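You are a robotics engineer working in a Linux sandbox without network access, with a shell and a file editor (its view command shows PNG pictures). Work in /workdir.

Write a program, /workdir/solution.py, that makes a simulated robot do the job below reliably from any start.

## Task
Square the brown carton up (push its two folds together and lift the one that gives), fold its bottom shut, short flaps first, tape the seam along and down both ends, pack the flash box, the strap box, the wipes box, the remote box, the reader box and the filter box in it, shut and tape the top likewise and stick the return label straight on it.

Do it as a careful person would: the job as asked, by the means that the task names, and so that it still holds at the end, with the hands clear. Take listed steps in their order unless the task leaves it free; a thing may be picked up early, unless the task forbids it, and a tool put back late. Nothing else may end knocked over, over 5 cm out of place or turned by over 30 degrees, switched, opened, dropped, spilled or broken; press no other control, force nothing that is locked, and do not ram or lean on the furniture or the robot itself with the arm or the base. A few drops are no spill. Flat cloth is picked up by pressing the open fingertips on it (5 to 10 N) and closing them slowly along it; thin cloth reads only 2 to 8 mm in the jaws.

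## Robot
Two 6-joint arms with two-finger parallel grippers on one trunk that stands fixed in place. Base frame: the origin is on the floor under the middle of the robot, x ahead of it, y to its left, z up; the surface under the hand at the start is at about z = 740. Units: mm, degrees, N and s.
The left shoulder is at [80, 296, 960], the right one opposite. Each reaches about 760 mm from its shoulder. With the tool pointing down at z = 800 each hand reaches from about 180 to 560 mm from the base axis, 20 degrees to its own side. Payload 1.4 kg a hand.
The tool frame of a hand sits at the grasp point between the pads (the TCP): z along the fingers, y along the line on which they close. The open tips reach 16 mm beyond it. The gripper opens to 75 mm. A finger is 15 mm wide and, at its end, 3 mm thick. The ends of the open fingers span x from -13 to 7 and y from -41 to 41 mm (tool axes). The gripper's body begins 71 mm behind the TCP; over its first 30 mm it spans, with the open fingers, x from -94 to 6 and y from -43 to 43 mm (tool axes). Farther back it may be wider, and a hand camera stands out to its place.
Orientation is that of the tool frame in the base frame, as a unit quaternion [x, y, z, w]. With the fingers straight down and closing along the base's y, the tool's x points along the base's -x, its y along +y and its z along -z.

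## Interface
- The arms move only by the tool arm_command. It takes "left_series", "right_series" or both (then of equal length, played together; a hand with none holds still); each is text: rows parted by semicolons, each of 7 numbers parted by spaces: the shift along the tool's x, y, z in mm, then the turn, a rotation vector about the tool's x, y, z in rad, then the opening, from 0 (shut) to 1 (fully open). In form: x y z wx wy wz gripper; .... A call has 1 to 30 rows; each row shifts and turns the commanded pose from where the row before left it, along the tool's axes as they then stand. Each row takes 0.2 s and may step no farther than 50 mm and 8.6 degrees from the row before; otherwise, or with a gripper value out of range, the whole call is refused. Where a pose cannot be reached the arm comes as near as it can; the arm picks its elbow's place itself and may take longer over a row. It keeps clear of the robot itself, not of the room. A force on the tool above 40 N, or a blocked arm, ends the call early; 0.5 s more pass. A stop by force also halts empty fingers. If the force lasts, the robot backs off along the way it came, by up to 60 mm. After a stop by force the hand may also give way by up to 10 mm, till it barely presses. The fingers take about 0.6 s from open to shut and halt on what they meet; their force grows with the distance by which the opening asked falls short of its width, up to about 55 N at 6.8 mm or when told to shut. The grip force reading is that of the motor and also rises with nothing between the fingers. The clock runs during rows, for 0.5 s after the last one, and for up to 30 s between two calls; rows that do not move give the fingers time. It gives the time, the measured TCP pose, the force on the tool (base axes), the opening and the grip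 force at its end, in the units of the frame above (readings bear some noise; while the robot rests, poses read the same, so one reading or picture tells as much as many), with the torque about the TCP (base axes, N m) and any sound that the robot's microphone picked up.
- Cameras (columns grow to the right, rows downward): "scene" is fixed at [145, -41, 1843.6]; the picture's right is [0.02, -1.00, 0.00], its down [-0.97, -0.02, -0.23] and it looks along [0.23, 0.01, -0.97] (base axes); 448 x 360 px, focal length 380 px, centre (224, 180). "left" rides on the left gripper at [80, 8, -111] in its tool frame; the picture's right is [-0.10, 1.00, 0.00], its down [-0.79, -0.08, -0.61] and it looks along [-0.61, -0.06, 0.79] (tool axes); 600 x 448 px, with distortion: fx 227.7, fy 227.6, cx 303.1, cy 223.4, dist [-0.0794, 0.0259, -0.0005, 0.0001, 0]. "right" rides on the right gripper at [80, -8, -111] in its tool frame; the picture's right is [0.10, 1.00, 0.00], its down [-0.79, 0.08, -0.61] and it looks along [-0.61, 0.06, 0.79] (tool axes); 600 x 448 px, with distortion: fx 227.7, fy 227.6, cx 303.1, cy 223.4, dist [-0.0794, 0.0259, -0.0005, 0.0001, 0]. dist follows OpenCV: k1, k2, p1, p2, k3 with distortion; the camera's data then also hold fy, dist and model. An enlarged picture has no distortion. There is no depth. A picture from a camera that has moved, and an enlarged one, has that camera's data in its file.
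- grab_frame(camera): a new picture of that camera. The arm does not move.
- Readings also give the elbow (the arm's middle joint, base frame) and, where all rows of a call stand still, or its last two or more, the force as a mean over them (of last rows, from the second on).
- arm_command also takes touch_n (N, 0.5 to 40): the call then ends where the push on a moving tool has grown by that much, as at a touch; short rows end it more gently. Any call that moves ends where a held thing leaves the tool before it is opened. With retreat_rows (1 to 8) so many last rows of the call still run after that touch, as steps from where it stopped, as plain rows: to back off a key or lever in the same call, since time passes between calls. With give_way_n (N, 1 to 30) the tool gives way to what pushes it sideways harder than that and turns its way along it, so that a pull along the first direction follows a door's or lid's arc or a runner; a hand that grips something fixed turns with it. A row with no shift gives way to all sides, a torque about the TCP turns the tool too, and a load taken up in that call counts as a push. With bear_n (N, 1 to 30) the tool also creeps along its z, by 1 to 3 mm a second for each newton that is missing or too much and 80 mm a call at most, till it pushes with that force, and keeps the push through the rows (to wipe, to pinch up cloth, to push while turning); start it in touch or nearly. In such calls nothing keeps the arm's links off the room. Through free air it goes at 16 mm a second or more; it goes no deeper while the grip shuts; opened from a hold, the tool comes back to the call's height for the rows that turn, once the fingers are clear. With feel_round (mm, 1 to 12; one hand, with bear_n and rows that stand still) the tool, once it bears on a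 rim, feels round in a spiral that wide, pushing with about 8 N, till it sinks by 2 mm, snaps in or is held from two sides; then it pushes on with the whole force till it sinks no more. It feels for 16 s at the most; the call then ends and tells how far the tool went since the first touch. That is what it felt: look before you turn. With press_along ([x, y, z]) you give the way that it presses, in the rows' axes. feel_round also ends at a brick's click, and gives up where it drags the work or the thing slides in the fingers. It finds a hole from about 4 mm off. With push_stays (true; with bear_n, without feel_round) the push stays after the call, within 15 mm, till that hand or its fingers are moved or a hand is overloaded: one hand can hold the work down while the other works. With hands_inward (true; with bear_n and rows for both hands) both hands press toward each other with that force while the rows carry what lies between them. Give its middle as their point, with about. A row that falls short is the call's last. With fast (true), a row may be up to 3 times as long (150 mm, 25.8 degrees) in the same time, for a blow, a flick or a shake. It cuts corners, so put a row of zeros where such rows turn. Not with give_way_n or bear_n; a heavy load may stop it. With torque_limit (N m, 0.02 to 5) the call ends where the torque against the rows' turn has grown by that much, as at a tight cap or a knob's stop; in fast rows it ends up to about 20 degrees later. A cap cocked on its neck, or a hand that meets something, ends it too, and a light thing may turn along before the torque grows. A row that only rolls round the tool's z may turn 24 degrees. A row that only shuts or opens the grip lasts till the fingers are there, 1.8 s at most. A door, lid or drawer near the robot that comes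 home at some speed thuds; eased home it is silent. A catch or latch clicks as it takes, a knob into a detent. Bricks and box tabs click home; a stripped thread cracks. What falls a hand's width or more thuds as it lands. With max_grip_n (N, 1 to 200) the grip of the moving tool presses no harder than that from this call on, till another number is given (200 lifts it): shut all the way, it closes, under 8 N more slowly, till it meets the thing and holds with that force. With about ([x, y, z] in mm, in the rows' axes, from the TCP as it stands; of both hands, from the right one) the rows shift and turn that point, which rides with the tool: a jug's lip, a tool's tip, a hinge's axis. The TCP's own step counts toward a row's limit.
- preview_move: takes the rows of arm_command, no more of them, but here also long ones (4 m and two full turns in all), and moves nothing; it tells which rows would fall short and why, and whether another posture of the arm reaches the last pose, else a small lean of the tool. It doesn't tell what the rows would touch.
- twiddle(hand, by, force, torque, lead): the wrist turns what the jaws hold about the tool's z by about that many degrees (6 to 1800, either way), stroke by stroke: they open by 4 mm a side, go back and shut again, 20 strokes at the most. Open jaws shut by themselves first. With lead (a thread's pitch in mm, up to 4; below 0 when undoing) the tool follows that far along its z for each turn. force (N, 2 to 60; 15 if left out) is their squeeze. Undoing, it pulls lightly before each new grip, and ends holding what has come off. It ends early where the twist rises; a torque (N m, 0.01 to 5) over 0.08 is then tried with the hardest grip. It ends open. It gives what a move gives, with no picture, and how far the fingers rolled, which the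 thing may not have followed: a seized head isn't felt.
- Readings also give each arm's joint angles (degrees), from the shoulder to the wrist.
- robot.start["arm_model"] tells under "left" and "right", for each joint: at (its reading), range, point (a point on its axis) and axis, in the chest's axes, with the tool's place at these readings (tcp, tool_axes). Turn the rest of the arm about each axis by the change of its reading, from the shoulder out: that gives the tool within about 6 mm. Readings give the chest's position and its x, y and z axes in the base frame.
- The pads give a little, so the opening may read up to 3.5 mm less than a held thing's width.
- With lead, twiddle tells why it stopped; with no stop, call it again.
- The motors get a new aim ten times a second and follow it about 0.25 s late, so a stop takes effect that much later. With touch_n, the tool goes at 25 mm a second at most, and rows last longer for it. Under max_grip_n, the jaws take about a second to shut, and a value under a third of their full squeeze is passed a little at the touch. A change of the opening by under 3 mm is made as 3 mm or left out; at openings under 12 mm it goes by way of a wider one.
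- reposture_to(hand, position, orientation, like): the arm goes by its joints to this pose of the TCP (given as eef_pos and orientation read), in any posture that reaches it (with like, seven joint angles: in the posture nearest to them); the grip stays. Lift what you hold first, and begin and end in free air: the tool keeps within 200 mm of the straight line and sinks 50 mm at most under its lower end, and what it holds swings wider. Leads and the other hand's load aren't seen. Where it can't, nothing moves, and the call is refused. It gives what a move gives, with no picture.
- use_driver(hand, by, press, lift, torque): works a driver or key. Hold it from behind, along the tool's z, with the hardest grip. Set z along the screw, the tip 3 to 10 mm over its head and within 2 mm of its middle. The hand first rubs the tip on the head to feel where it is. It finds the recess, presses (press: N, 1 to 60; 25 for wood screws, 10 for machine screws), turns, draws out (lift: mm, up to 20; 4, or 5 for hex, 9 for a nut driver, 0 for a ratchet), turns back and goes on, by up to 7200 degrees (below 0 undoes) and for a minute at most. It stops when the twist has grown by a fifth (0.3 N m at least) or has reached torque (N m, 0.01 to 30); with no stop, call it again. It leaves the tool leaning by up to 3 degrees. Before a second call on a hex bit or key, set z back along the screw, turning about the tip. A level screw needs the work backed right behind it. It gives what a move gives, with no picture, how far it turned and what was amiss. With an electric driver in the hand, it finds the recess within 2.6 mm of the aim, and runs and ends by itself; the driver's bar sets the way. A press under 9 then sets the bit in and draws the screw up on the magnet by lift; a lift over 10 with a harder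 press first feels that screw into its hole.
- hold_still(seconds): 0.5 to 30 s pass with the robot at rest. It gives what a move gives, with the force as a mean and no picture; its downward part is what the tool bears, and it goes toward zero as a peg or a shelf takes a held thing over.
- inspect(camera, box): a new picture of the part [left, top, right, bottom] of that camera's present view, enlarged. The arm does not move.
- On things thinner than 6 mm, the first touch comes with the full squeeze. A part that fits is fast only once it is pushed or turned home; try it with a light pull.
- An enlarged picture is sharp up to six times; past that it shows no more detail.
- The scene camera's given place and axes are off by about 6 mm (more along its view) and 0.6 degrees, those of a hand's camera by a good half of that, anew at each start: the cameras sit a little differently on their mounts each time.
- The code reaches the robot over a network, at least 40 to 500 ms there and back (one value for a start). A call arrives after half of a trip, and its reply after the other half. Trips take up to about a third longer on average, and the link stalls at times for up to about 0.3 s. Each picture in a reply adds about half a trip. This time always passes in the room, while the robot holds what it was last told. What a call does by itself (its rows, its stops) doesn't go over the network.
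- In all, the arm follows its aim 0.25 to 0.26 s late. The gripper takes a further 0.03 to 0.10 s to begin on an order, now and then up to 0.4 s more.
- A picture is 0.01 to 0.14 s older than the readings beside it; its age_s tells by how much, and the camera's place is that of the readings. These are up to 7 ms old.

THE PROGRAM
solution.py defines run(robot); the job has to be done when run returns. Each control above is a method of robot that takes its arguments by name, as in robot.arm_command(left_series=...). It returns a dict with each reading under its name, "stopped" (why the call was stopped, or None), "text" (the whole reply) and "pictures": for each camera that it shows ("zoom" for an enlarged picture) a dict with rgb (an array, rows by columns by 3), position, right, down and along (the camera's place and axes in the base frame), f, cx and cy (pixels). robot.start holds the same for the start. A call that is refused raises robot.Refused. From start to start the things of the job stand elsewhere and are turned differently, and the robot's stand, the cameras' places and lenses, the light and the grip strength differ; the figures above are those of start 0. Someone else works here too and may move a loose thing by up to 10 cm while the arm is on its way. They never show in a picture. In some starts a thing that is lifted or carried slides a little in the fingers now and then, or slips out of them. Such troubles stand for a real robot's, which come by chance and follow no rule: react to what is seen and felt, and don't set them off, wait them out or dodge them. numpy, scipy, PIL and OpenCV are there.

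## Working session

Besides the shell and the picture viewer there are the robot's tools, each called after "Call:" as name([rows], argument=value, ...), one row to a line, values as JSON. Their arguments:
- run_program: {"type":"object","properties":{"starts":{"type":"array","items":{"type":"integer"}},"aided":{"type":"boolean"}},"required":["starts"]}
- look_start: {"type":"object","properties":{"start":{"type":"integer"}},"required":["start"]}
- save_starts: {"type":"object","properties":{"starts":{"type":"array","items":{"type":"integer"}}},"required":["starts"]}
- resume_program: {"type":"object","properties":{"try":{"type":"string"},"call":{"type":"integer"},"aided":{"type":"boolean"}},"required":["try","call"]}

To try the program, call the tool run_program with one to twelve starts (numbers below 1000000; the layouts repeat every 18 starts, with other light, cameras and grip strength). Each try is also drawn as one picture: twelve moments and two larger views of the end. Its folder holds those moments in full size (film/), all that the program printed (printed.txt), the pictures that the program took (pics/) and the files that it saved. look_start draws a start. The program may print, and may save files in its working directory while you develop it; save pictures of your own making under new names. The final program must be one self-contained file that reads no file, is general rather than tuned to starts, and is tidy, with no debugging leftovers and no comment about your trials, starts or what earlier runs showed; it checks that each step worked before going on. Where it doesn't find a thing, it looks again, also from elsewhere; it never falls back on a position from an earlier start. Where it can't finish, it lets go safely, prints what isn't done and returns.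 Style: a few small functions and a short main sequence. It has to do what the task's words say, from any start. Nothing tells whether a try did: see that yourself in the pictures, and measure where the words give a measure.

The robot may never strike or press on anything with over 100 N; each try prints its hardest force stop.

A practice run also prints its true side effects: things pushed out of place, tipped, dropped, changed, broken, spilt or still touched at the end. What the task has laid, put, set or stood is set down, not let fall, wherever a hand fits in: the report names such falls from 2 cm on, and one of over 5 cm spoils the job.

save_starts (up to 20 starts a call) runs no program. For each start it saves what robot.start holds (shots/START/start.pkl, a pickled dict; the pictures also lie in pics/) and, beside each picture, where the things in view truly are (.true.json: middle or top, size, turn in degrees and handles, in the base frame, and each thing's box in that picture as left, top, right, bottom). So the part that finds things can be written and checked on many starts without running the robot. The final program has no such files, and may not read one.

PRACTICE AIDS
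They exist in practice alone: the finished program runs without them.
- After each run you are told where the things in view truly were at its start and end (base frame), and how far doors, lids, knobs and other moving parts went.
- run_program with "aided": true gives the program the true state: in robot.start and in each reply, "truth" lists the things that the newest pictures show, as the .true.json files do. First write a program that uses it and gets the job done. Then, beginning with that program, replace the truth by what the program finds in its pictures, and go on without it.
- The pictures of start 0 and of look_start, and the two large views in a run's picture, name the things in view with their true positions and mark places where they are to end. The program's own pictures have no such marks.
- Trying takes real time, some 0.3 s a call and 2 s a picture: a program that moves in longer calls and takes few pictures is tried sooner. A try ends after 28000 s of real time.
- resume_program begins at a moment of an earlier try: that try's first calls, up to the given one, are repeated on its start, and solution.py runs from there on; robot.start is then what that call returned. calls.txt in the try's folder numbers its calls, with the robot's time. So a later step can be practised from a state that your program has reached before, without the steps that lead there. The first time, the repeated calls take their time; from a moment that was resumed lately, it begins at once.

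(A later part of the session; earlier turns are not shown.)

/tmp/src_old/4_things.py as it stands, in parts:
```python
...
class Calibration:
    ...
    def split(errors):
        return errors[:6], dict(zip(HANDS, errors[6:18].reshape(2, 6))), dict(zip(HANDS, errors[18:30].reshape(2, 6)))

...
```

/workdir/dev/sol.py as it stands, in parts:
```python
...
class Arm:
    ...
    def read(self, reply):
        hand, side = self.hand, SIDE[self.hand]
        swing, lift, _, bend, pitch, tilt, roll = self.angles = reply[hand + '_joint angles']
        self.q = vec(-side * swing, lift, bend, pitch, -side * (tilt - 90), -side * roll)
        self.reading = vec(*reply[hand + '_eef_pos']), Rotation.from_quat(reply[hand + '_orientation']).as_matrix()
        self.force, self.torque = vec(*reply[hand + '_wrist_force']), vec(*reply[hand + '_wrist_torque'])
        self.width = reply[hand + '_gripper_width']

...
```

```bash
cd /workdir; cat src/7_plans.py src/8_planner.py
```

```text
# ---------------------------------------------------------------- plans
# A plan gives the phases of a step for the place of a thing. A phase holds the ways of one hand or both and their
# pace; the first one is where the hands hover. A plan's numbers with defaults may be varied to suit the arms' reach.

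def both(step, ways):
    """A phase for both hands, from a function that gives the ways for a side."""
    return dict(step=step, **{hand: ways(side) for hand, side in SIDE.items()})


SLIDE = 60  # how far the opened carton is shoved to the right, to make room for folding it over


def squaring(place, shear, left, right):
    """The left hand stops one fold, and the right one pushes the other against it, lifts it and folds it over."""
    def stop(y, z, push=0, down=0):
        return Way(flat.at(-10, 185 + y, TABLE + z), lean(44, left, flat.yaw), 0, flat.R @ (0, -push, -down))

    def poke(y, z, push=0, down=0, steeper=0, grip=35):
        return Way(flat.at(-10, y - 185, TABLE + z), lean(steeper - 46, right, flat.yaw), grip,
                   flat.R @ (0, push, -down), vec(6, -grip / 2, 16.5))

    def fold(angle, push, down=0, slide=0):
        return poke(151 - slide - 150 * cos(angle), 3.5 + 150 * sin(angle), push, down, max(angle - 80, 0) / 2.5)

    wide = 62 if shear > 40 else 35
    inward, height = 150 - 150 * cos(shear), max(150 * sin(shear) - wide / 2 + 9.5, 8.3)
    flat, clear = place.moved(0, -inward / 2), inward - (wide + 10 if shear else 15)
    arc = [at for at in ((2.5, 5, 0), (5, 9, 0), (8, 17, 0), (12, 17, 0), (18, 15, 0), (30, 9, 0), (45, 6, 0),
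                         (60, 4, 1), (75, 3.5, 3), (90, 3, 7), (99, 1.5, 12)) if at[0] > shear]
    return (dict(left=[stop(8, 90)], right=[poke(clear, height + 80)]),
            dict(step=10, left=[stop(7, 12), stop(7, 0), stop(7, 0, 0, 4)],
                 right=[poke(clear, 12), poke(clear, 0), poke(clear, 0, 0, 3)]),
            dict(right=[poke(y, height, grip=wide) for y in (clear, inward - 7, inward - 2, inward + 4)]),
            dict(step=6, left=[stop(1, 0, push, 4) for _, push, _ in arc], right=[fold(*at) for at in arc]),
            dict(step=8, left=[stop(14, 8), stop(18, 30), stop(8, 30, 3), stop(8 - SLIDE, 30, 6), stop(8 - SLIDE, 30, 3)],
                 right=[*2 * [fold(99, 1.5, 12)], fold(99, 2, 6), fold(99, 2, 6, SLIDE), fold(100, 1.5, 12, SLIDE)]),
            dict(left=[stop(30 - SLIDE, 45), stop(175 - SLIDE, 190)]),
            dict(step=8, right=[fold(angle, 0, down, SLIDE) for angle, down in ((110, 11), (122, 8), (136, 6))]),
            dict(step=8, right=[fold(120, 0, 3, SLIDE), fold(105, 0, 1, SLIDE), fold(97, 0, 0, SLIDE).but(12 * Z),
                                fold(90, 0, 0, SLIDE).but(55 * Z)]))


def dragging(place, end, ahead):
    """Both hands press on the flat carton and drag it to end."""
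    def press(step, *stops):
        def way(side, at, z, push=0, pull=0):
            line = end.at(0, side * 120, 0) - place.at(0, side * 120, 0)
            return Way(at.at(0, side * 120, TABLE + z), lean(side * 15, ahead, at.yaw / 2), 0,
                       pull * line / max(norm(line), 20) - push * Z)

        return both(step, lambda side: [way(side, *stop) for stop in stops])

    return (press(15, (place, 90)), press(12, (place, 25)), press(6, (place, 7), (place, 7, 7)),
            press(8, *((place.toward(end, u), 7, 7, 2) for u in (.1, .4, .7, 1)), (end, 7), (end, 20)),
            press(15, (end, 90)))


Tipping = namedtuple('Tipping', 'along z far half after angle', defaults=[90])
CARRY = Tipping(0, 840, 100, 111.5, (0, 0, 0), 0)
SHIFT = Tipping(0, 820, 80, 76.5, (0, 0, 0), 0)
STAND_UP = Tipping(-10, 840, 137, 111.5, (-25, 0, -90))
FIRST_FLIP = Tipping(0, 866, 110, 76.5, (0, 0, 0))
SECOND_FLIP = Tipping(-20, 852, 73, 76.5, (0, 0, 0))


def tipping(kind, place, end, pitch):
    """Both hands hug the carton and turn its near side up, so that it comes to stand at end.

    kind tells the grip's place along the carton and its height, how far the far side lies beyond it, half the
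    carton's width, and the carton's place after the turn as seen from the grip.
    """
    def hug(step, *stops):
        return both(step, lambda side: [
            Way(at.at(0, side * (kind.half + out), z), at.R @ rot(Y, -angle) @ rot(X, -side * 27) @ DOWN, 0,
                -side * push * at.R @ Y, vec(-2, -4 * side, 14)) for at, z, angle, out, push in stops])

    start, end = place.moved(kind.along), end.moved(yaw=-kind.after[2]).moved(-kind.after[0])
    level, last = TABLE + kind.far - 2, pitch - kind.angle
    turn = [(start.toward(end, u)._replace(yaw=start.toward(end, min(2 * u, 1)).yaw),
             TABLE + 15 + (kind.z - TABLE) * cos(t) + kind.far * sin(t), pitch - t, 0, 9)
            for u, t in np.linspace((0, 0), (1, kind.angle), 7)]
    return (hug(15, (start, kind.z + 65, pitch, 40, 0)), hug(15, (start, kind.z, pitch, 22, 0)),
            hug(5, (start, kind.z, pitch, 0, 0), (start, kind.z, pitch, 0, 9)), hug(15, *turn),
            hug(4, (end, level, last, 0, 9), (end, level, last, 0, 0), (end, level, last, 25, 0)),
            hug(15, (end, level + 55, 0, 40, 0)))


def short_flaps(place, hinge, deepest, ahead):
    """Each hand folds the short flap on its side in to its deepest angle, and draws out again."""
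    frame = place.moved(yaw=90)

    def way(side, angle, off=0, out=62):
        along, normal = vec(0, -side * sin(angle), cos(angle)), vec(0, side * cos(angle), sin(angle))
        R = lean(0, np.interp(angle, (0, 60, 150), (ahead, ahead - 12, 3)), frame.yaw) @ DOWN
        R = R @ rot(X, -side * np.interp(angle, (0, 80, 150), (45, 30, 18))) @ DOWN @ rot(Z, 90 * side)
        return Way(frame.world(vec(0, side * 110, hinge) + out * along + (1.5 + off) * normal), R, 0,
                   frame.R @ normal * (-3 if angle > 5 and not off else 0))

    return (both(15, lambda side: [way(side, 0, 35, 110)]), both(15, lambda side: [way(side, 0, 22)]),
            both(10, lambda side: [way(side, min(angle, deepest[side])) for angle in range(0, 157, 12)]),
            both(10, lambda side: [way(side, min(angle, deepest[side]), 2) for angle in (125, 105, 85)]
                 + [way(side, 90, 120)]))


def swivelling(hand, place, end, z, ahead):
    """A hand pinches the long flap on its side and drags the carton to end."""
    def pinch(at, up, grip):
        return Way(at.at(0, SIDE[hand] * 76, z + up), lean(0, ahead, at.yaw), grip, ZERO, ZERO)

    return ({hand: [pinch(place, 60, 50)]}, {hand: [pinch(place, 0, 50)], 'step': 10},
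            {hand: [pinch(place, 0, 0)], 'max_grip_n': 200},
            {hand: [*(pinch(place.toward(end, k / 8), 3, 0) for k in range(9)), pinch(end, 0, 0)], 'step': 10, 'turn': 4},
            {hand: [pinch(end, 0, 50)]}, {hand: [pinch(end, 60, 50)]})


FOLD = 0, 5, 10, 15, 20, 25, 30, 38, 45, 60, 75, 90


def flap_way(place, side, hinge, angle, along=-15, push=0, off=0, out=56):
    """A fingertip on a long flap that stands at an angle, out from its hinge and off its face.

    The right jaws are open, so that their other finger ends against the wall. The left tool leans ever more, to get
    under the tape gun's way.
    """
    normal = vec(0, side * cos(angle), sin(angle))
    point = vec(along, side * 74, hinge) + out * vec(0, -side * sin(angle), cos(angle)) + (1.5 + off) * normal
    late = np.interp(angle, (30, 75), (0, 1))
    axes, grip = ((lean(22 + 33 * late, 28 - 28 * late, place.yaw + 10 + 20 * late), 0) if side > 0
                  else (lean(-28, 8, place.yaw), 62))
    return Way(place.world(point), axes, grip, -push * place.R @ normal, vec(-2, -side * (3 + grip / 2), 16))


def flap_pushes(start):
    """The angles of a fold with the push that each takes. A flap that has sprung back to start gives more easily."""
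    return [(angle, np.interp(angle, (start, 90), (0, 6.5)) if start else 6.5) for angle in FOLD]


def flap_fold(place, side, hinge, start=0):
    """Ways that hover beside a long flap, come up to it and fold it shut."""
    def way(angle, **more):
        return flap_way(place, side, hinge, angle, np.interp(angle, (45, 80), (-15, -15 - 18 * side)), **more)

    fold = [way(angle, push=push, out=np.interp(angle, (15, 60), (58, 58 + 3 * side)))
            for angle, push in flap_pushes(start)]
    return [way(0, off=40, out=115)], [way(0, off=22), way(0, off=2)], fold


def pin_way(place, top, along, across, push, up=0, drag=0):
    """The left fingertip on the shut flaps, leaning well to the left."""
    return Way(place.at(along, across, top + up), lean(59, 0, place.yaw + 22), 0, place.R @ (drag, 0, -push),
               vec(-2, -3, 16))


def pinning(place, hinge):
    """The left hand slides over the seam, to hold both shut flaps, and the right one leaves."""
    return (dict(step=5, left=[pin_way(place, hinge + 2, -40, *stop) for stop in ((11, 5), (-14, 3), (-14, 12))]),
            dict(right=[flap_way(place, -1, hinge, 90, 3, off=off, out=out) for off, out in ((5, 52), (90, 10))]))


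def holding(place, hinge, *_):
    """The left hand comes down on flaps that are shut already."""
    return tuple(dict(step=8, left=[pin_way(place, hinge + 2, -40, -14, *stop)]) for stop in ((0, 90), (0, 20), (12, 0)))


def second_flap(place, hinge, start):
    """The right hand holds its long flap shut, and the carton with it, while the left one folds the other flap."""
    _, near, fold = flap_fold(place, 1, hinge, start)
    hold = [flap_hold(place, hinge, push * cos(angle)) for angle, push in flap_pushes(start)]
    return dict(step=10, left=near), dict(step=8, left=fold, right=hold), *pinning(place, hinge)


def flap_hold(place, hinge, push=0):
    return flap_way(place, -1, hinge, 90, 3).but(force=place.R @ (0, push, -14))


def bottom_flaps(place, hinge, left, right):
    """The left hand backs the empty carton up, low on its own long flap, while the right one is folded."""
    def back(push=0, off=0):
        return flap_way(place, 1, hinge, 0, push=push, off=off, out=30)

    hover, near, fold = flap_fold(place, -1, hinge, right)
    return (dict(left=flap_fold(place, 1, hinge)[0], right=hover),
            dict(step=10, left=[back(off=22), back(off=2)], right=near),
            dict(step=8, left=[back(push * cos(angle)) for angle, push in flap_pushes(right)], right=fold),
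            dict(step=8, left=[back(off=10)], right=[flap_hold(place, hinge)]),
            *second_flap(place, hinge, left))


def top_flaps(place, hinge, left, right):
    """The left hand holds the near short flap down on the boxes while the right long flap is folded."""
    def press(along, z, *force):
        return Way(place.at(along, 28, hinge + z), lean(-4, 25, place.yaw), 0, place.R @ (force or ZERO))

    if right:
        return bottom_flaps(place, hinge, left, right)
    (hover, near, fold), (beside,) = flap_fold(place, -1, hinge), flap_fold(place, 1, hinge)[0]
    return (dict(left=[press(-58, 110)], right=hover),
            dict(left=[press(-58, 60)]),
            dict(step=8, left=[press(-58, 32), press(-52, 2, 0, 0, -3), press(-50, -17, 0, 0, -13)]),
            dict(step=10, right=near),
            dict(step=8, left=(len(fold) + 1) * [press(-50, -17, 0, -4, -13)], right=fold + [flap_hold(place, hinge)]),
            dict(step=12, left=[press(-52, 7), press(-70, 120), beside.but(25 * Z), beside]),
            *second_flap(place, hinge, left))


FROM_BEHIND = Grasp(vec(50, 0, 767), lean(0, 15) @ rot(Z, 180))  # leaves the camera over the gun's head, for taping


def from_front(ahead):
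    return Grasp(vec(45, 0, 767), lean(0, ahead))


def from_above(box, ahead):
    length, _, height = box_size(box)
    return Grasp(vec(max(length / 2 - 35, 0), 0, 744 + max(height - 4, 22)), lean(0, ahead))


def picking(hand, thing, grasp, place):
    """Hovers over a thing, goes down, grips it and lifts it."""
    def ways(grip, *stops):
        return [Way(place.world(grasp.p + (-back, 0, up)), place.R @ grasp.R, grip, ZERO, ZERO) for back, up in stops]

    wide, back = np.clip(thing.freight.width + 24, 60, 75), 45 * grasp.R[0, 2]
    return ({hand: ways(wide, (back, 80))}, {hand: ways(wide, (0, 35), (0, 0)), 'step': 12},
            {hand: ways(0, (0, 0)), 'max_grip_n': thing.freight.squeeze},
            {hand: ways(0, (0, 30), (back, 90)), 'step': 12})


END = 121.5  # how far the roller's axis is from the carton's middle when it rolls on an end


def stroke(place, top, grasp, play=0):
    """Rolls tape up the far end, along the seam and down the near end, and cuts it; the left hand holds the carton.

    play tells by how much the roller lags behind its readings once it has been pushed.
    """
    def gun(along, up, steep, push=0, down=0):
        axes = place.R @ rot(Y, steep) @ rot(X, 90)
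        return grasp.way(ROLLER, place.at(along, 0, top + up), axes, 0, place.R @ (push, 0, -down))

    def over(along, up, steep, down=0):
        return gun(along - play * sin(steep), up - play * cos(steep), steep, 0, down)

    def pin(*numbers, **more):
        return pin_way(place, top, *numbers, **more)

    return (dict(left=[pin(-40, -14, 12)], right=[gun(158, 12, 78)]),
            dict(right=[gun(150, -15, 80), gun(140, -41, 82)]),
            dict(step=4, left=[pin(-40, -14, 12), pin(-40, -14, 12, drag=5)],
                 right=[gun(127, -41, 82), gun(END, -41, 82, -9)]),
            dict(step=4, left=[pin(-40, -14, 12, drag=5), *5 * [pin(-40, -14, 12)]],
                 right=[gun(END, -8, 82, -9), over(124, 16, 80), over(98, 18, 76), over(98, 11.5, 76, 7),
                        over(60, 11.5, 68, 7), over(30, 11.5, 58, 7)]),
            dict(step=10, left=[pin(-40, -14, 0, 12), pin(-20, 50, 0, 12), pin(-20, 50, 12)]),
            dict(step=4, left=5 * [pin(-20, 50, 12)] + 2 * [pin(-20, 50, 20, drag=-5)],
                 right=[over(-40, 11.5, 50, 7), over(-100, 11.5, 42, 7), over(-104, 14, 42), over(-126, 14, 40),
                        gun(-126 - play / 2, -25, 38), gun(-END, -29, 38, 9), gun(-END, -56, 38, 9)]),
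            dict(turn=1.5, right=[gun(-END, -56, 52, 9)]),
            dict(step=5, left=[pin(-20, 50, 12)], right=[gun(-140, -48, 52)]),
            dict(left=[pin(-20, 50, 0, 5), pin(-20, 110, 0, 70)], right=[gun(-150, -30, 52), gun(-150, 50, 50)]))


# a box's place across the carton's far half, the floor under it, and how far the hand leans ahead to take it, to set it and aside
Berth = namedtuple('Berth', 'across floor take ahead aside')
BERTHS = [Berth(28, 748, 28, 32, 17), Berth(-27, 748, 28, 32, 17), Berth(-36, 780, 14, 26, 13),
          Berth(42, 788, 14, 26, 13), Berth(31, 748, 20, 27, 17), Berth(-29, 748, 20, 27, 17)]


def box_drop(box, berth, place, grasp):
    """Lowers a box between the flaps to its berth, and leaves it there.

    The hand keeps farther ahead while its camera passes the near flap than when its body comes down to the far one.
    """
    def ways(grip):
        return [Way(place.at(min(4 + 1.6 * ahead + early, farthest), berth.across * share, z),
                    lean(-np.sign(berth.across) * berth.aside * share, max(ahead, (z - 845) / 5), place.yaw), grip,
                    ZERO, ZERO)
                for early, share, z in ((5, 0, 985), (6, 0, 865), (5, .3, 832), (0, 1, max(level + 12, 812)), (0, 1, level))]

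    length, width, height = box_size(box)
    taken, up = grasp.ahead, grasp.p[2] - 744
    ahead = np.clip(berth.ahead, taken - 8, taken + 14)
    farthest = 97 - length / 2 + grasp.p[0] - (up - height / 2) * sin(ahead - taken)
    level = berth.floor + up + 6 + length / 4 * abs(sin(ahead - taken))
    return (dict(left=ways(0)[:1]), dict(step=10, left=ways(0)[1:]), dict(left=ways(width + 8)[-1:]),
            dict(left=ways(width + 8)[-2::-1]))


def label_axes(yaw, pitch):
    """The tool pointing along yaw and down by pitch, with one finger above the other and the camera on the left."""
    return rot(Z, yaw) @ rot(Y, pitch) @ np.column_stack([Y, Z, X])


def label_pick(feeder, pitch=25):
    """Slips the jaws over the label's free end, lifts it into line with them, grips it and peels it off the feeder."""
    def ways(grip, *stops):
        return [Way(feeder.at(along, 0, z), label_axes(feeder.yaw, pitch), grip, ZERO, 17 * Z) for along, z in stops]

    pinch = vec(-22 - 18 * cos(pitch), 816 + 18 * sin(pitch))
    return (dict(right=ways(34, (-72, 890))), dict(step=10, right=ways(34, (-72, 822), (-42, 814))),
            dict(step=5, right=ways(34, pinch)), dict(right=ways(0, pinch), max_grip_n=200),
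            dict(step=8, right=ways(0, pinch + (-20, 15), pinch + (-20, 50), pinch + (-5, 130))))


LABEL_GRASP = Grasp(ZERO, label_axes(0, 0))


def label_spot(place):
    return place.moved(0, -31)


def label_stick(place, grasp=LABEL_GRASP):
    """The right hand lays the label down from its far end on, and the left one holds it and presses it on."""
    def lay(along, up, grip=0):
        return grasp.way(17 * X, spot.at(along, 0, top + up), spot.R @ rot(Y, 28), grip)

    def dab(along, across, up, push=0):
        return Way(spot.at(along, across, top + up), lean(40, 10, place.yaw), 0, -push * Z, vec(-2, -3, 16))

    spot, top = label_spot(place), UPRIGHT + 53
    dabs = [dab(along, across, *stop) for along in (44, 15, -15, -44) for across in (-20, 20)
            for stop in ((12, 0), (2, 0), (0, 8), (12, 0))]
    return (dict(right=[lay(-28, 120)], left=[dab(35, 130, 100)]), dict(step=10, right=[lay(-28, 80)]),
            dict(step=3, right=[lay(-28, 62), lay(-35, 45), lay(-43, 25), lay(-47, 6)]),
            dict(step=8, left=[dab(32, 0, 50), dab(32, 0, 2), dab(32, 0, 0, 8)]), dict(right=[lay(-47, 8, 11)]),
            dict(step=4, right=[lay(-75, 15, 11), lay(-83, 50, 11)]),
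            dict(step=8, left=[dab(32, 0, 12), *dabs, dab(-44, 40, 70)]))


# ---------------------------------------------------------------- carrying plans out

def ease(lacks, usual, spreads, start=0):
    """The cost and the numbers that leave the least lacks and stray little from the usual ones."""
    if not len(usual):
        return 0, []
    found = least_squares(lambda u: np.r_[lacks(usual + u * spreads), u], np.full(len(usual), start), max_nfev=40,
                          ftol=.001)
    return found.cost, list(usual + found.x * spreads)


def usual_numbers(plan):
    return plan.__defaults__ or ()


class Planner(Bench):
    """Suits plans to the arms' reach and to the room on the table, and carries them out."""

    def strain(self, phases, thing):
        """By how much each way of a plan for a thing falls short of the joints' limits and of room."""
        tracks, lacks, covers = {hand: [] for hand in HANDS if hand in phases[0]}, [], []
        for phase, (hand, ways) in itertools.product(phases, tracks.items()):
            ways += phase.get(hand) or ways[-1:] * max(len(phase.get(other, ())) for other in HANDS)
        for hand, ways in tracks.items():
            arm = self.arms[hand]
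            q = arm.solve(ways)
            covers += balls(q, arm.base, 0)
            lacks += [9 - slack(q - arm.offsets).ravel(),
                      .4 * (8 - self.clearance(hand, q, ways[0].grip, (thing.name, *HANDS)))]
        if len(tracks) > 1:
            lacks += [.4 * (10 - ball_gaps(*covers)[:, :7].min(-1))]
        return np.maximum(np.concatenate(lacks), 0)

    def crowding(self, thing, place):
        """By how much a thing at a place would overhang the table or come too near others."""
        grid = vec(*itertools.product(np.linspace(0, 1, 5), np.linspace(0, 1, 5), (0, 1)))
        points = place.world(np.vstack([low + grid * (vec(*high) - low) for low, high in thing.solids]))
        points[:, 2] = np.maximum(points[:, 2], TABLE + 5)
        gaps = [min(block.distance(points).min() for block in blocks) for name, blocks in self.blocks.items()
                if name not in (thing.name, 'table')]
        return np.maximum(np.r_[.4 * (10 - self.inset(points).min()), .6 * (25 - vec(*gaps))], 0)

    def suit(self, thing, plan, place):
        """How badly a plan suits a place at best, and the plan's numbers for that."""
        usual = usual_numbers(plan)
        return min(ease(lambda x: self.strain(plan(place, *x), thing), usual, 10, start) for start in (0, -1.5, 1.5))

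    def station(self, thing, guesses, *plans):
        """A place for a thing, near one of the guesses, where there is room for it and for all these plans."""
        def lacks(x):
            place, numbers = Place(*x[:3]), iter(x[3:])
            strains = [self.strain(plan(place, *itertools.islice(numbers, len(usual_numbers(plan)))), thing)
                       for plan in plans]
            return np.concatenate([*strains, self.crowding(thing, place)])

        usual = [number for plan in plans for number in usual_numbers(plan)]
        starts = sorted(([*guess, *usual] for guess in guesses), key=lambda x: norm(lacks(x)))[:4]
        return Place(*min(ease(lacks, x, (60, 60, *np.full(len(x) - 2, 10))) for x in starts)[1][:3])

    def do(self, *phases):
        for phase in phases:
            if self.move(**phase):
                raise Failed('a hand was stopped')

    def steer(self, hand, ways, axes, within):
        """Goes through ways in free air and makes up, along these axes, for what friction holds the arm back."""
        bias = ZERO
        for way in ways:
            for _ in range(4):
                self.do({hand: [way.but(bias)]})
                miss = (way.p - self.arms[hand].point(way.at)) * axes
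                if norm(miss) < within:
                    break
                bias = bias + miss

    def hover(self, phase):
        for hand in HANDS:
            if hand in phase:
                self.travel(hand, *phase[hand])

    def withdraw(self, *hands):
        for hand in hands or HANDS:
            self.rest(hand, 1)

    def approach(self, forms, plan, free=HANDS):
        """Does the first two phases of a plan, anew whenever the thing has moved meanwhile. Gives the other phases."""
        thing, place = forms[0], self.find(*forms, free=free)
        for _ in range(5):
            cost, numbers = self.suit(thing, plan, place)
            hover = plan(place, *numbers)[0]
            hands = [hand for hand in HANDS if hand in hover]
            self.hover(hover)
            before, place = place, self.find(*forms, near=hands, free=free)
            hover, down, *rest = plan(place, *numbers)
            if place.apart(before) > 25 and self.suit(thing, plan, place)[0] > cost + 15:
                break
            if place.apart(before) < 25 and all(norm(self.arms[hand].aim.tcp - hover[hand][0].tcp) < 30 for hand in hands):
                self.do(hover)
                if not self.move(**down, touch_n=18) and self.stays(thing.name, hands):
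                    return rest
                self.do(hover)
                place = self.find(*forms, near=hands, free=free)
        raise Failed(f'the {thing.name} cannot be reached')

    def take(self, hand, forms, plan, free=HANDS):
        """Picks a thing up, and notes how it sits in the jaws."""
        arm = self.arms[hand]
        shut, up = self.approach(forms, plan, free)
        way, (p, R) = arm.aim, arm.pose()
        self.do(shut)
        thing = min(forms, key=lambda form: abs(arm.width - form.freight.width))
        if abs(arm.width - thing.freight.width) > 5:
            raise Failed(f'the {thing.name} is not in the jaws')
        place = self.places[thing.name]
        self.forget(thing.name)
        arm.carry(thing, Grasp(place.local(p) * (1, 0, 1), place.R.T @ way.R @ rot(Y, rotvec(way.R.T @ R)[1])))
        self.do(up)

    def holds(self, hand):
        arm = self.arms[hand]
        return bool(arm.held) and abs(arm.width - arm.held.freight.width) < 6

    def check_grasp(self, hand, near=()):
        """Looks whether the held thing has slid in the jaws, and notes how it sits now."""
        def model(*slide):
            return posed(solid(arm.held.shape), *arm.grasp.slid(*slide).pose(*arm.pose()))

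        arm = self.arms[hand]
        views = [self.view(around(points_of(model(0, 0, 0)), 30), camera) for camera in ('scene', *(near or [hand]))]
        if not self.holds(hand):
            raise Failed(f'the {arm.held.name} has slipped out of the jaws')
        arm.carry(arm.held, arm.grasp.slid(*fit(views, model, ZERO, (4, 4, 3), 3, 3)))

    def lay(self, hand, place):
        """Sets the held thing down."""
        arm = self.arms[hand]
        thing = arm.held
        self.travel(hand, picking(hand, thing, arm.grasp, place)[0][hand][0].but(grip=0))
        self.check_grasp(hand)
        hover, down, _, _ = picking(hand, thing, arm.grasp, place)
        way = down[hand][-1].but(grip=0)
        self.do({hand: [way.but(30 * Z), way.but(3 * Z)], 'step': 10})
        arm.carry()
        self.do({hand: [way]}, {hand: down[hand][-1:]}, {hand: down[hand][::-1] + hover[hand]})
        self.note(thing, place)

    def recover(self):
        """Eases off, lifts the hands clear, sets down what they carry and draws them back."""
        for hand, arm in self.arms.items():
            if arm.held and not self.holds(hand):
                self.note(arm.held, Place(*arm.point()[:2], self.places[arm.held.name].yaw))
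                arm.carry()
            way = Way(*arm.pose(), 0 if arm.held else max(arm.width + 10, arm.aim.grip), ZERO, ZERO)
            if arm.aim.force.any() or self.clearance(hand, arm.joints(), arm.width) < 15:
                self.go(hand, way)
                self.go(hand, way.but(25 * (Z - way.R[:, 2])), way.but(110 * Z - 25 * way.R[:, 2]))
        for hand, arm in self.arms.items():
            if arm.held and arm.held.solids:
                self.lay(hand, self.places[arm.held.name])
        self.withdraw()
```

```bash
cd /workdir; W=200 tools/ll 49 '=== turn_gun' 100 | sed -n '1,/=== stand_up/p' | cut -c1-200; ls runs/129_start49/*.pkl | sed 's/.*\/p//' | tr '\n' ' ' | tail -c 900; for s in 26 27 32 34 35 36 41 42 43 46 69; do grep -A3 '=== stand_up' runs/129_start$s/log.txt | grep '^@' | head -1; done
```

```text
=== turn_gun call 144 t=223.5 cpu 27 wall 214
@145 square/form/find carton [373.3 51.7 -3] off[-16.8 -0.4 0]
@146 lay_out/approach/find carton [373.3 52.2 -3.2] off[-16.8 0.1 -0.2]
@152 lay_out/approach/find carton [373.3 50.2 -3.2] off[-16.8 -1.9 -0.2]
#153 t=239.6 square/lay_out/approach l p[379.5 171.9 831.1] e[-0.6 1.9 1.1] F[-0.4 -0.5 0.9] w0.0 
#153 t=239.6 square/lay_out/approach r p[366.5 -68.1 830.7] e[0 1.6 0.7] F[0.5 0.4 0.5] w0.0 
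#154 t=242.9 square/lay_out/approach l p[381.2 170.7 767.2] e[1.2 0.8 2.2] F[-0.5 0.2 0.6] w0.0 
#154 t=242.9 square/lay_out/approach r p[365.6 -69.1 765.8] e[-0.8 0.6 0.8] F[-0.4 1 0.8] w0.0 
#159 t=247.5 square/lay_out l p[381 171.8 750.5] e[1 1.8 3.5] F[0.1 1.4 8] w0.0 
#159 t=247.5 square/lay_out r p[365.7 -69.9 754.2] e[-0.8 -0.3 7.2] F[-1.7 -2.8 14.7] w0.0 
#160 t=251.2 square/lay_out l p[400.5 138.3 756.8] e[-1.6 3.9 -3.2] F[0.5 0.5 -0.2] w0.0 
#160 t=251.2 square/lay_out r p[402.2 -102.1 757.8] e[-3.9 3.4 -2.2] F[0.3 0.2 -0.3] w0.0 
#161 t=252.9 square/lay_out l p[402.3 137.7 826.7] e[0.2 3.3 -3.3] F[-0.6 0.1 0.5] w0.0 
#161 t=252.9 square/lay_out r p[401.6 -104.2 827.6] e[-4.4 1.3 -2.4] F[0.9 1.2 -0.9] w0.0 
@161 square/lay_out carton [404.1 14.5 0.9] off[-11.2 -12.6 -0.1]
@165 square/lay_out/find carton [398.6 25 1.2] off[-16.7 -2.1 0.2]
@166 square/approach/find carton [399.1 25.5 0.7] off[-16.2 -1.6 -0.3]
@172 square/approach/find carton [398.6 27.5 0.7] off[-16.7 0.4 -0.3]
#173 t=272.5 square/approach l p[386.6 221.2 830.2] e[0.4 0.9 0.2] F[-1.5 -0.4 0.2] w0.0 
#173 t=272.5 square/approach r p[391.6 -174.2 829.6] e[0.6 -1.5 1.3] F[0.1 0.2 -0.2] w35.2 
#174 t=277.4 square/approach l p[385.5 221.3 739.8] e[-0.8 2 -0.2] F[1 1.4 4.6] w0.0 
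#174 t=277.4 square/approach r p[389.2 -173.1 742.9] e[-1.7 -0.4 2.9] F[-2.7 -1.9 7.3] w34.8 
#179 t=281.1 square/steer r p[389.2 -173 749] e[-1.7 -0.4 -1] F[1.1 0.1 -2.8] w35.2 
#180 t=282.0 square/steer r p[388.8 -165.8 748.2] e[-2.1 -1.1 -1.8] F[0.1 0 -0.5] w35.2 
#181 t=282.9 square/steer r p[389.7 -165.1 750.8] e[-1.2 -0.4 -1] F[0.9 -0.3 -1.3] w35.2 
#182 t=283.7 square/steer r p[388.8 -159.9 750.3] e[-2 -0.3 -1.6] F[0.1 0.2 -0.1] w35.2 
#183 t=284.6 square/steer r p[390 -155.1 750.2] e[-0.7 -1.4 -1.6] F[0.7 -1.2 0] w35.2 
#184 t=291.6 square l p[382.5 213.8 740.4] e[-3.8 0.5 0.4] F[0.3 3.5 3.4] w0.0 
#184 t=291.6 square r p[393.1 -84.9 874.1] e[3.1 5.6 7.5] F[2.4 -3.1 0.8] w35.2 
#185 t=296.6 square l p[382.7 215.2 739.9] e[-3.6 1.9 -0.1] F[-0.2 3 5.3] w0.0 
#185 t=296.6 square r p[386.5 18.3 890.5] e[-2.2 1.5 -1.2] F[0.5 -0.6 9.7] w34.4 
#186 t=301.2 square l p[380.7 153.5 772.9] e[-6.3 -6.8 2.9] F[-0.7 0.6 0.2] w0.0 
#186 t=301.2 square r p[385.2 -36.8 886.3] e[-4.2 3.8 -4.9] F[0.6 1.4 9.1] w34.4 
#187 t=305.1 square l p[385.5 326.3 933.7] e[0.5 -1.1 3.7] F[-0.5 0.3 0.2] w0.0 
#188 t=308.6 square r p[386.2 24.9 851.9] e[-2.2 -16.4 4.2] F[-2.8 -4.3 10.6] w35.2 
#190 t=316.6 square r p[388.6 -66 944.3] e[-1.1 0.6 -4.2] F[-0.1 -0.5 -0.7] w35.2 
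@190 square carton [404.7 55.2 0.7] 
%194 square/expect/find scores [[70061], [60997], [53368], [46307], [40916], [38314], [36986], [47321]]
%195 expect/find/seek scores [[70792], [63326], [59034], [66156], [62917], [58876], [54407], [53068]]
@195 square/expect/find carton [396.6 24.4 2.7] in[366 24 818] -87.0
=== square call 196 t=328.5 cpu 37 wall 297
@197 stand_up/find carton [396.6 24.4 2.7] in[366 24 818] -87.0
@198 tip/form/find carton [396.6 24.4 2.7] in[366 24 818] -87.0
@199 tip/approach/find carton [396.6 24.4 2.7] in[366 24 818] -87.0
@205 tip/approach/find carton [396.6 26.9 3] lw=89 in[366 24 818] -87.0
#206 t=342.8 stand_up/tip/approach l p[379 177.9 907] e[0.3 0.3 2] F[0.5 0.4 0.4] w0.0 
#206 t=342.8 stand_up/tip/approach r p[392.2 -127.1 905.1] e[-2.4 -2.2 0.1] F[-0.3 -0.8 1.1] w0.0 
#207 t=346.3 stand_up/tip/approach l p[379.6 159.5 843.8] e[-0.1 -0.1 3.8] F[0.6 1 0.6] w0.0 
#207 t=346.3 stand_up/tip/approach r p[393.6 -107.5 840.8] e[0 -0.6 0.8] F[-0.1 -0.3 0.1] w0.0 
#212 t=351.4 stand_up/tip l p[378.8 135.3 843.8] e[-2 -2.5 3.8] F[-1.4 7.7 0.5] w0.0 
#212 t=351.4 stand_up/tip r p[391 -84 839.9] e[-1.5 1 -0.1] F[-0.4 -8.7 -0.1] w0.0 
#213 t=356.4 stand_up/tip l p[299.7 185.6 896.5] e[-3.2 -3.1 4.5] F[-4.4 8 0.6] w0.0 
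#213 t=356.4 stand_up/tip r p[322.7 -33.7 888.2] e[5.2 0.1 -3.8] F[0.5 -8.7 -2.1] w0.0 
#214 t=360.3 stand_up/tip l p[301.6 213 876.4] e[0.3 -0.7 1.4] F[0 0.3 0.8] w0.0 
#214 t=360.3 stand_up/tip r p[319.2 -58.2 873.1] e[0.1 0.5 -1.9] F[1.9 0.6 -0.1] w0.0 
#215 t=362.0 stand_up/tip l p[300.7 228.1 932.2] e[0.3 -0.6 2.2] F[1.1 -0.9 -0.6] w0.0 
#215 t=362.0 stand_up/tip r p[320.3 -73.1 929.7] e[0.2 0.6 -0.3] F[-0.1 0.5 0.2] w0.0 
@215 stand_up/tip carton [285.3 75.8 -86.3] 
%219 tip/expect/find scores [[22192], [-2138]]
@219 tip/expect/find carton [290.3 77.3 -82.3] lw=82 in[303 87 911] -81.0
=== stand_up call 220 t=371.7 cpu 40 wall 329
 0195_scene.pkl 0197_scene.pkl 0198_scene.pkl 0199_scene.pkl 0203_scene.pkl 0204_left.pkl 0205_right.pkl 0209_scene.pkl 0210_left.pkl 0211_right.pkl 0219_scene.pkl 0221_scene.pkl 0225_scene.pkl 0226_left.pkl 0227_right.pkl 0231_scene.pkl 0232_left.pkl 0233_right.pkl 0244_scene.pkl 0245_scene.pkl 0250_scene.pkl 0251_left.pkl 0252_right.pkl 0253_scene.pkl 0254_left.pkl 0255_right.pkl 0259_scene.pkl 0260_left.pkl 0261_right.pkl 0262_scene.pkl 0263_left.pkl 0264_right.pkl 0269_scene.pkl 0274_scene.pkl 0279_scene.pkl 0280_left.pkl 0281_right.pkl 0282_scene.pkl 0283_left.pkl 0284_right.pkl 0288_scene.pkl 0289_left.pkl 0290_right.pkl 0291_scene.pkl 0292_left.pkl 0293_right.pkl 0298_scene.pkl 0303_scene.pkl 0308_scene.pkl 0309_left.pkl 0310_right.pkl 0311_scene.pkl 0312_left.pkl 0313_right.pkl 0317_scene.pkl 0318_left.pkl 0319_right.pkl 0320_scene.pkl 0321_left.pkl 0322_right.pkl 0327_scene.pkl @223 fold_short_flaps/approach/find carton [331.3 7.6 -88.2] lw=86 in[341. 13. 911.] -88.0
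@223 fold_short_flaps/approach/find carton [431.9 -11.8 -87.4] in[445. -6. 911.] -86.0
@222 fold_short_flaps/approach/find carton [392.1 -14.3 -86.8] in[395. -15. 911.] -86.0
@206 fold_short_flaps/approach/find carton [350.6 -0.8 -87.6] lw=85 in[353. 7. 911.] -87.0
@221 fold_short_flaps/approach/find carton [286.4 58.8 -91.2] lw=90 in[289. 57. 911.] -91.0
@224 fold_short_flaps/approach/find carton [301.2 -63.9 -91.7] in[303. -60. 911.] -91.0
@220 fold_short_flaps/approach/find carton [274.4 87.8 -86.4] lw=84 in[283. 92. 911.] -85.0
@221 fold_short_flaps/approach/find carton [338.5 7.5 -87.7] lw=87 in[347. 11. 911.] -89.0
@225 fold_short_flaps/approach/find carton [348.2 35.4 -88.3] lw=89 in[350. 36. 911.] -87.0
@230 fold_short_flaps/approach/find carton [344.8 29.1 -91. ] lw=92 in[349. 24. 911.] -92.0
@220 fold_short_flaps/approach/find carton [298.1 84.2 -88.3] lw=89 in[308. 84. 911.] -89.0
```

```bash
cd /workdir; grep -n -A3 '^23[1-6]' runs/129_start49/calls.txt | cut -c1-400 | head -20; tools/v 129:49:221,226,227,235,244
```

```text
231:231 394.1 s inspect
232:232 394.4 s inspect
233:233 394.9 s inspect
234:234 401.4 s arm_command
235:235 401.6 s grab_frame
236:236 403.1 s arm_command
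237-237 405.8 s arm_command
238-238 407.3 s arm_command
239-239 410.0 s arm_command
```

View /workdir/pics/m.png

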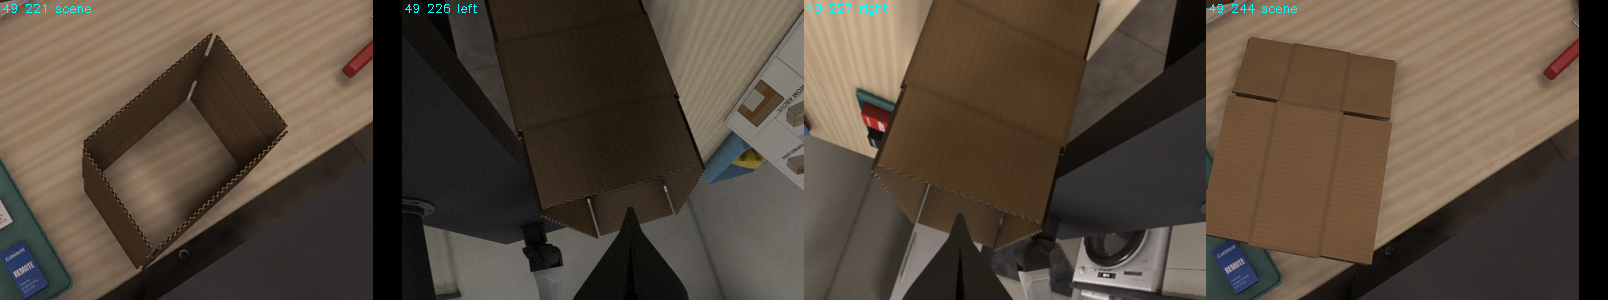

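```bash
cd /workdir; cat > /tmp/sh.py <<'E'
import glob,re,numpy as np
def nums(s): return np.array([float(x) for x in s.split()])
for d in sorted(glob.glob('/workdir/runs/1[12][0-9]_start*')):
    try: L=open(d+'/log.txt').read()
    except: continue
    if '=== square' not in L or '=== stand_up' not in L: continue
    seg=L[L.index('=== square'):]; post=seg[seg.index('=== stand_up'):]; seg=seg[:seg.index('=== stand_up')]
    m=re.findall(r'stand_up/tip ([lr]) p\[(.*?)\] e\[(.*?)\] F\[(.*?)\]',seg)[-8:]
    if len(m)<8: continue
    e=[nums(x[2]) for x in m]
    lw0=re.findall(r'lw=(\d+)',seg[:seg.rindex('stand_up/tip l')]); 
    post=post[:post.index('shut_bottom/fold_short_flaps l')] if 'shut_bottom/fold_short_flaps l' in post else post
    lw=re.findall(r'(?:lw|rw)=(\d+)',post)
    print(d[-12:],lw0[-1:],lw[-1:],'dz %.1f'%(e[0][2]-e[1][2]),'dx end %.1f'%(e[2][0]-e[3][0]),'dz end %.1f'%(e[2][2]-e[3][2]),len(re.findall('stand_up/tip l',seg)))
E
python3 /tmp/sh.py; cat src/4_things.py
```

```text
s/110_start1 ['89'] ['90'] dz -0.8 dx end 2.0 dz end 2.9 4
s/110_start9 ['90'] ['90'] dz 0.8 dx end -1.2 dz end 0.6 4
s/111_start2 ['89'] ['89'] dz -0.1 dx end -3.0 dz end 3.1 4
s/111_start9 ['90'] ['89'] dz 3.0 dx end -2.0 dz end 0.5 4
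/125_start28 ['88'] ['90'] dz -3.9 dx end -2.7 dz end 1.1 8
/127_start23 ['89'] ['88'] dz 0.4 dx end -3.3 dz end 2.5 4
/127_start30 ['90'] ['91'] dz 1.5 dx end -1.9 dz end -0.5 4
/127_start33 ['90'] ['86'] dz 1.7 dx end -5.1 dz end 6.7 4
/128_start20 ['90'] ['87'] dz 2.8 dx end -2.4 dz end 1.2 4
/128_start22 ['90'] ['86'] dz -0.5 dx end -8.6 dz end 4.4 4
/128_start24 ['90'] ['88'] dz 1.4 dx end -7.2 dz end 2.6 4
/128_start25 ['90'] ['85'] dz 3.2 dx end -2.4 dz end 3.7 4
/128_start31 ['89'] ['89'] dz 0.7 dx end 1.4 dz end 1.4 4
/128_start51 ['89'] ['88'] dz 0.9 dx end 2.0 dz end 4.0 4
/128_start57 ['91'] ['87'] dz 0.4 dx end -3.0 dz end 0.1 4
/128_start59 ['89'] ['85'] dz 3.5 dx end -8.2 dz end 5.5 4
/129_start26 ['88'] ['86'] dz 0.7 dx end -4.8 dz end 3.7 4
/129_start27 ['90'] ['86'] dz 2.4 dx end -10.3 dz end 7.1 4
/129_start32 ['90'] ['85'] dz 1.8 dx end -7.6 dz end 4.0 4
/129_start34 ['90'] ['85'] dz 1.4 dx end -7.7 dz end 1.9 4
/129_start35 ['89'] ['90'] dz -1.1 dx end 3.4 dz end 0.2 4
/129_start36 ['89'] ['87'] dz 0.9 dx end -6.8 dz end 1.0 4
/129_start41 ['90'] ['84'] dz 0.3 dx end -7.2 dz end 4.3 4
/129_start42 ['89'] ['87'] dz 3.1 dx end -7.1 dz end 3.6 4
/129_start43 ['90'] ['89'] dz -3.8 dx end -1.4 dz end -0.8 4
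/129_start46 ['89'] ['92'] dz -2.3 dx end 3.3 dz end -0.4 8
/129_start49 ['89'] ['82'] dz 3.9 dx end -8.4 dz end 8.3 4
/129_start69 ['89'] ['89'] dz -4.3 dx end -4.0 dz end -2.3 4


# ---------------------------------------------------------------- the things of the job

NEUTRAL, COLOURED = (GREY, DARK, WHITE), (RED, GREEN, BLUE, YELLOW)
BROWN = paint([CARD, TAPE], either=[*COLOURED, DARK])
CONTENTS = paint([CARD, TAPE, *COLOURED], [*NEUTRAL, PALE])
GUN_LEVEL = 769
ROLLER = vec(238.5, -33.5, GUN_LEVEL)  # in the lying gun's frame, whose x runs from the handle to the head
OPEN, HALF_SHUT, SHUT = (0, 0, 0, 0), (0, 85, 0, 85), (90, 90, 90, 90)
AJAR = (50, 85, 50, 85), (0, 85, 50, 85)

# shape and solids are in the thing's frame; clue: kinds of pixel, the point that they show and their least area;
# period: the turn after which it looks the same; match: how well a picture has to agree
Thing = namedtuple('Thing', 'name shape solids clue period match freight', defaults=[None])
# what the jaws read on a thing and how hard they grip it, its weight and where that acts, and balls that cover it
Freight = namedtuple('Freight', 'width squeeze weight middle balls')


def drum(x, y, radius, half):
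    return np.array([(x + radius * cos(a), y + radius * sin(a), z) for a in range(0, 360, 18) for z in (-half, half)])


def placed(shape, x, y, yaw):
    return posed(shape, vec(x, y, 0), rot(Z, yaw))


def box_thing(name, length, width, height, kinds):
    low, high = (-length / 2, -width / 2, 744), (length / 2, width / 2, 744 + height)
    shape = [halo(vec(*low) - (12, 12, 0), vec(*high) + (12, 12, 0), kinds[:1]),
             (corners(low, high), paint(kinds, [GREY, WHITE, PALE], [*COLOURED, DARK]))]
    level = 744 + height / 2
    return Thing(name + ' box', shape, [(low, high)], (kinds, (0, 0, high[2]), 500), 90 if length == width else 180, .6,
                 Freight(width - .5, 25, 1, level * Z, vec(*((x * (length / 2 - 16), 0, level, 22) for x in (-1, 0, 1)))))


@functools.cache
def carton(height, upper=OPEN, lower=OPEN, axes=((1, 0, 0), (0, 1, 0), (0, 0, 1)), shear=90):
    """The carton with its middle at a height and with these axes: x along the seam, z to the upper flaps.

    The flaps' angles count inward and are given for the left, near, right and far one.
    """
    across = vec(cos(shear), sin(shear), 0)
    ring = [x * X + y * across for x, y in ((110, 75), (-110, 75), (-110, -75), (110, -75))]
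    parts = []
    for a, b, inward, *angles in zip(ring, np.roll(ring, -1, 0), (-Y, X, Y, -X), upper, lower):
        hinges = [np.array([end + side * 50.5 * Z - thick * inward for end in (a, b) for thick in (-1, 1.5)])
                  for side in (1, -1)]
        parts += [np.vstack(hinges)] + [np.vstack([hinge, hinge + 76 * (side * cos(angle) * Z + sin(angle) * inward)])
                                        for side, hinge, angle in zip((1, -1), hinges, angles)]
    contents = [(corners((-100, -65, -45), (100, 65, 15)), CONTENTS)] * (lower == SHUT)
    shape = posed([(points, BROWN) for points in parts] + contents, height * Z, vec(*axes).T)
    low, high = points_of(shape).min(0), points_of(shape).max(0)
    return Thing('carton', [halo(low - (20, 20, 0), high + 20, [CARD]), (points_of(shape), 0 * BROWN), *shape],
                 [(low, high)], ((CARD,), (0, 0, height), 3000), 180, .58)


def points_of(shape):
    return np.vstack([points for points, _ in solid(shape)])


def lying(shear=90):
    """The carton on a long wall, opened by this angle, with its bottom flaps toward -x."""
    return carton(742 + 75 * sin(shear), axes=((0, -1, 0), (0, 0, 1), (-1, 0, 0)), shear=shear) if shear else FLAT


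GUN_SHAPE = [(drum(235, -32.5, 11.5, 27), paint([DARK], [TAPE, CARD, GREY])),
             (corners((-57, -9.5, -15), (70, 9.5, 15)), paint([RED])),
             (drum(131, 26, 54, 25), paint([TAPE, RED], [CARD])), (drum(131, 26, 30, 1) + 25 * Z, paint([RED], [DARK]))]
GUN_BALLS = vec((-40, 0, 16), (0, 0, 16), (105, 3, 30), (105, 50, 30), (155, 3, 30), (155, 50, 30), (195, -12, 30),
                (228, -25, 28))
GUN = Thing('tape gun', posed(GUN_SHAPE, GUN_LEVEL * Z, np.eye(3)),
            [((-57, -11, 0), (73, 11, 787)), ((77, -28, 0), (185, 80, 798)), ((170, -45, 0), (250, 20, 798))],
            ((RED,), (131, 26, 795), 500), 360, .5,
            Freight(21.8, 200, 4.6, vec(60, 10, 773), np.insert(GUN_BALLS, 2, GUN_LEVEL, 1)))
TRAY = Thing('tray', [(np.vstack([drum(x, y, 15, 6) for x in (-150, 150) for y in (-85, 85)]) + 746 * Z,
                       paint([TEAL, PALE], [*COLOURED, *NEUTRAL]))],
             [((-165, -100, 0), (165, 100, 753))], ((TEAL, PALE), (0, 0, 746), 2000), 180, .55)
FLAT = Thing('carton', [(corners((-127, -185, 742), (127, 185, 750)), BROWN)], [((-127, -185, 0), (127, 185, 753))],
             ((CARD,), (0, 0, 746), 3000), 180, .8)
FEEDER = Thing('label feeder', [(corners((-24, -59, 740), (84, 59, 811)), paint([DARK, GREY], [TEAL, PALE], [WHITE])),
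                                (corners((-57, -38, 815), (57, 38, 815)), paint([WHITE], [GREY], [DARK]))],
               [((-57, -60, 0), (85, 60, 816))], ((WHITE,), (0, 0, 815), 1500), 360, .75)
LEAFLET = Thing('leaflet', [(np.array([(x, y, z) for x, z in ((0, 742), (134, 1005)) for y in (-210, 210)]),
                             paint([WHITE, CARD, TAPE], [GREY], [DARK])),
                            (corners((-40, -210, TABLE), (-2, 210, TABLE)), 3 * paint([], either=set(KINDS) - {WHITE}))],
                [((22 * k, -210, 0), (195, 210, 785 + 44 * k)) for k in range(6)], None, 360, .3)
TOP = Thing('table', [(corners((0, -620, TABLE), (820, 620, TABLE)),
                       paint([WOOD], [CARD, TAPE, TEAL, PALE, *COLOURED], [WHITE]))],
            [((0, -620, 0), (820, 620, TABLE)), ((520, -620, 0), (820, 620, 880))], None, 360, .4)
UPSIDE_DOWN, UPRIGHT = 866.5, 792.5  # heights of the carton's middle
PAPER = paint([WHITE], [GREY, DARK])
HELD_LABEL = Thing('label', [(vec(*((x, y, z) for x, z in ((10, 0), (111, -26)) for y in (-38, 38))), PAPER)], [], None,
                   360, .4, Freight(.3, 200, 0, ZERO, vec((45, 0, -8, 40), (90, 0, -20, 40))))
STUCK_LABEL = Thing('label', [(corners((-57, -38, 846), (57, 38, 846)), PAPER)], [], ((WHITE,), (0, 0, 846), 1500), 180, .6)
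ON_END = carton(TABLE + 111, SHUT, OPEN, ((0, 0, -1), (0, 1, 0), (1, 0, 0)))._replace(period=360)
BOXES = [box_thing('flash', 88, 52, 40, (DARK, GREY)), box_thing('strap', 90, 44, 32, (RED,)),
         box_thing('wipes', 76, 48, 28, (GREEN,)), box_thing('remote', 74, 40, 26, (BLUE,)),
         box_thing('reader', 66, 42, 22, (WHITE, GREY)), box_thing('filter', 54, 54, 20, (YELLOW,))]


def box_size(box):
    (low, high), = box.solids
    return vec(*high) - low


def on_its_side(box):
    length, width, height = box_size(box)
    return box_thing(box.name.split()[0], length, height, width, box.clue[0])


def fingers(width):
    sections = (16.5, (0, 6), 2.5), (13.5, (-4.5, 7), 3.8), (-15, (-29.6, 6.3), 10.8)
    one = np.array([(x, width / 2 + y, z) for z, ends, thick in sections for x in ends for y in (0, thick)])
    return [(one * vec(1, side, 1), paint([DARK, GREY])) for side in (1, -1)]


def search(views, shape, starts):
    """The best place for a shape that is found from any of these starts."""
    def model(*x):
        return placed(shape, *x)

    def lack(x):
        return -sum(view.score(model(*x)) for view in views)

    tries = [fit(views, model, start, (12, 12, 6), 1) for start in sorted(starts, key=lack)[:4]]
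    return Place(*fit(views, model, min(tries, key=lack), (4, 4, 2), 3))


def around(points, margin):
    return corners(points.min(0) - vec(margin, margin, 0), points.max(0) + vec(margin, margin, 0))
```

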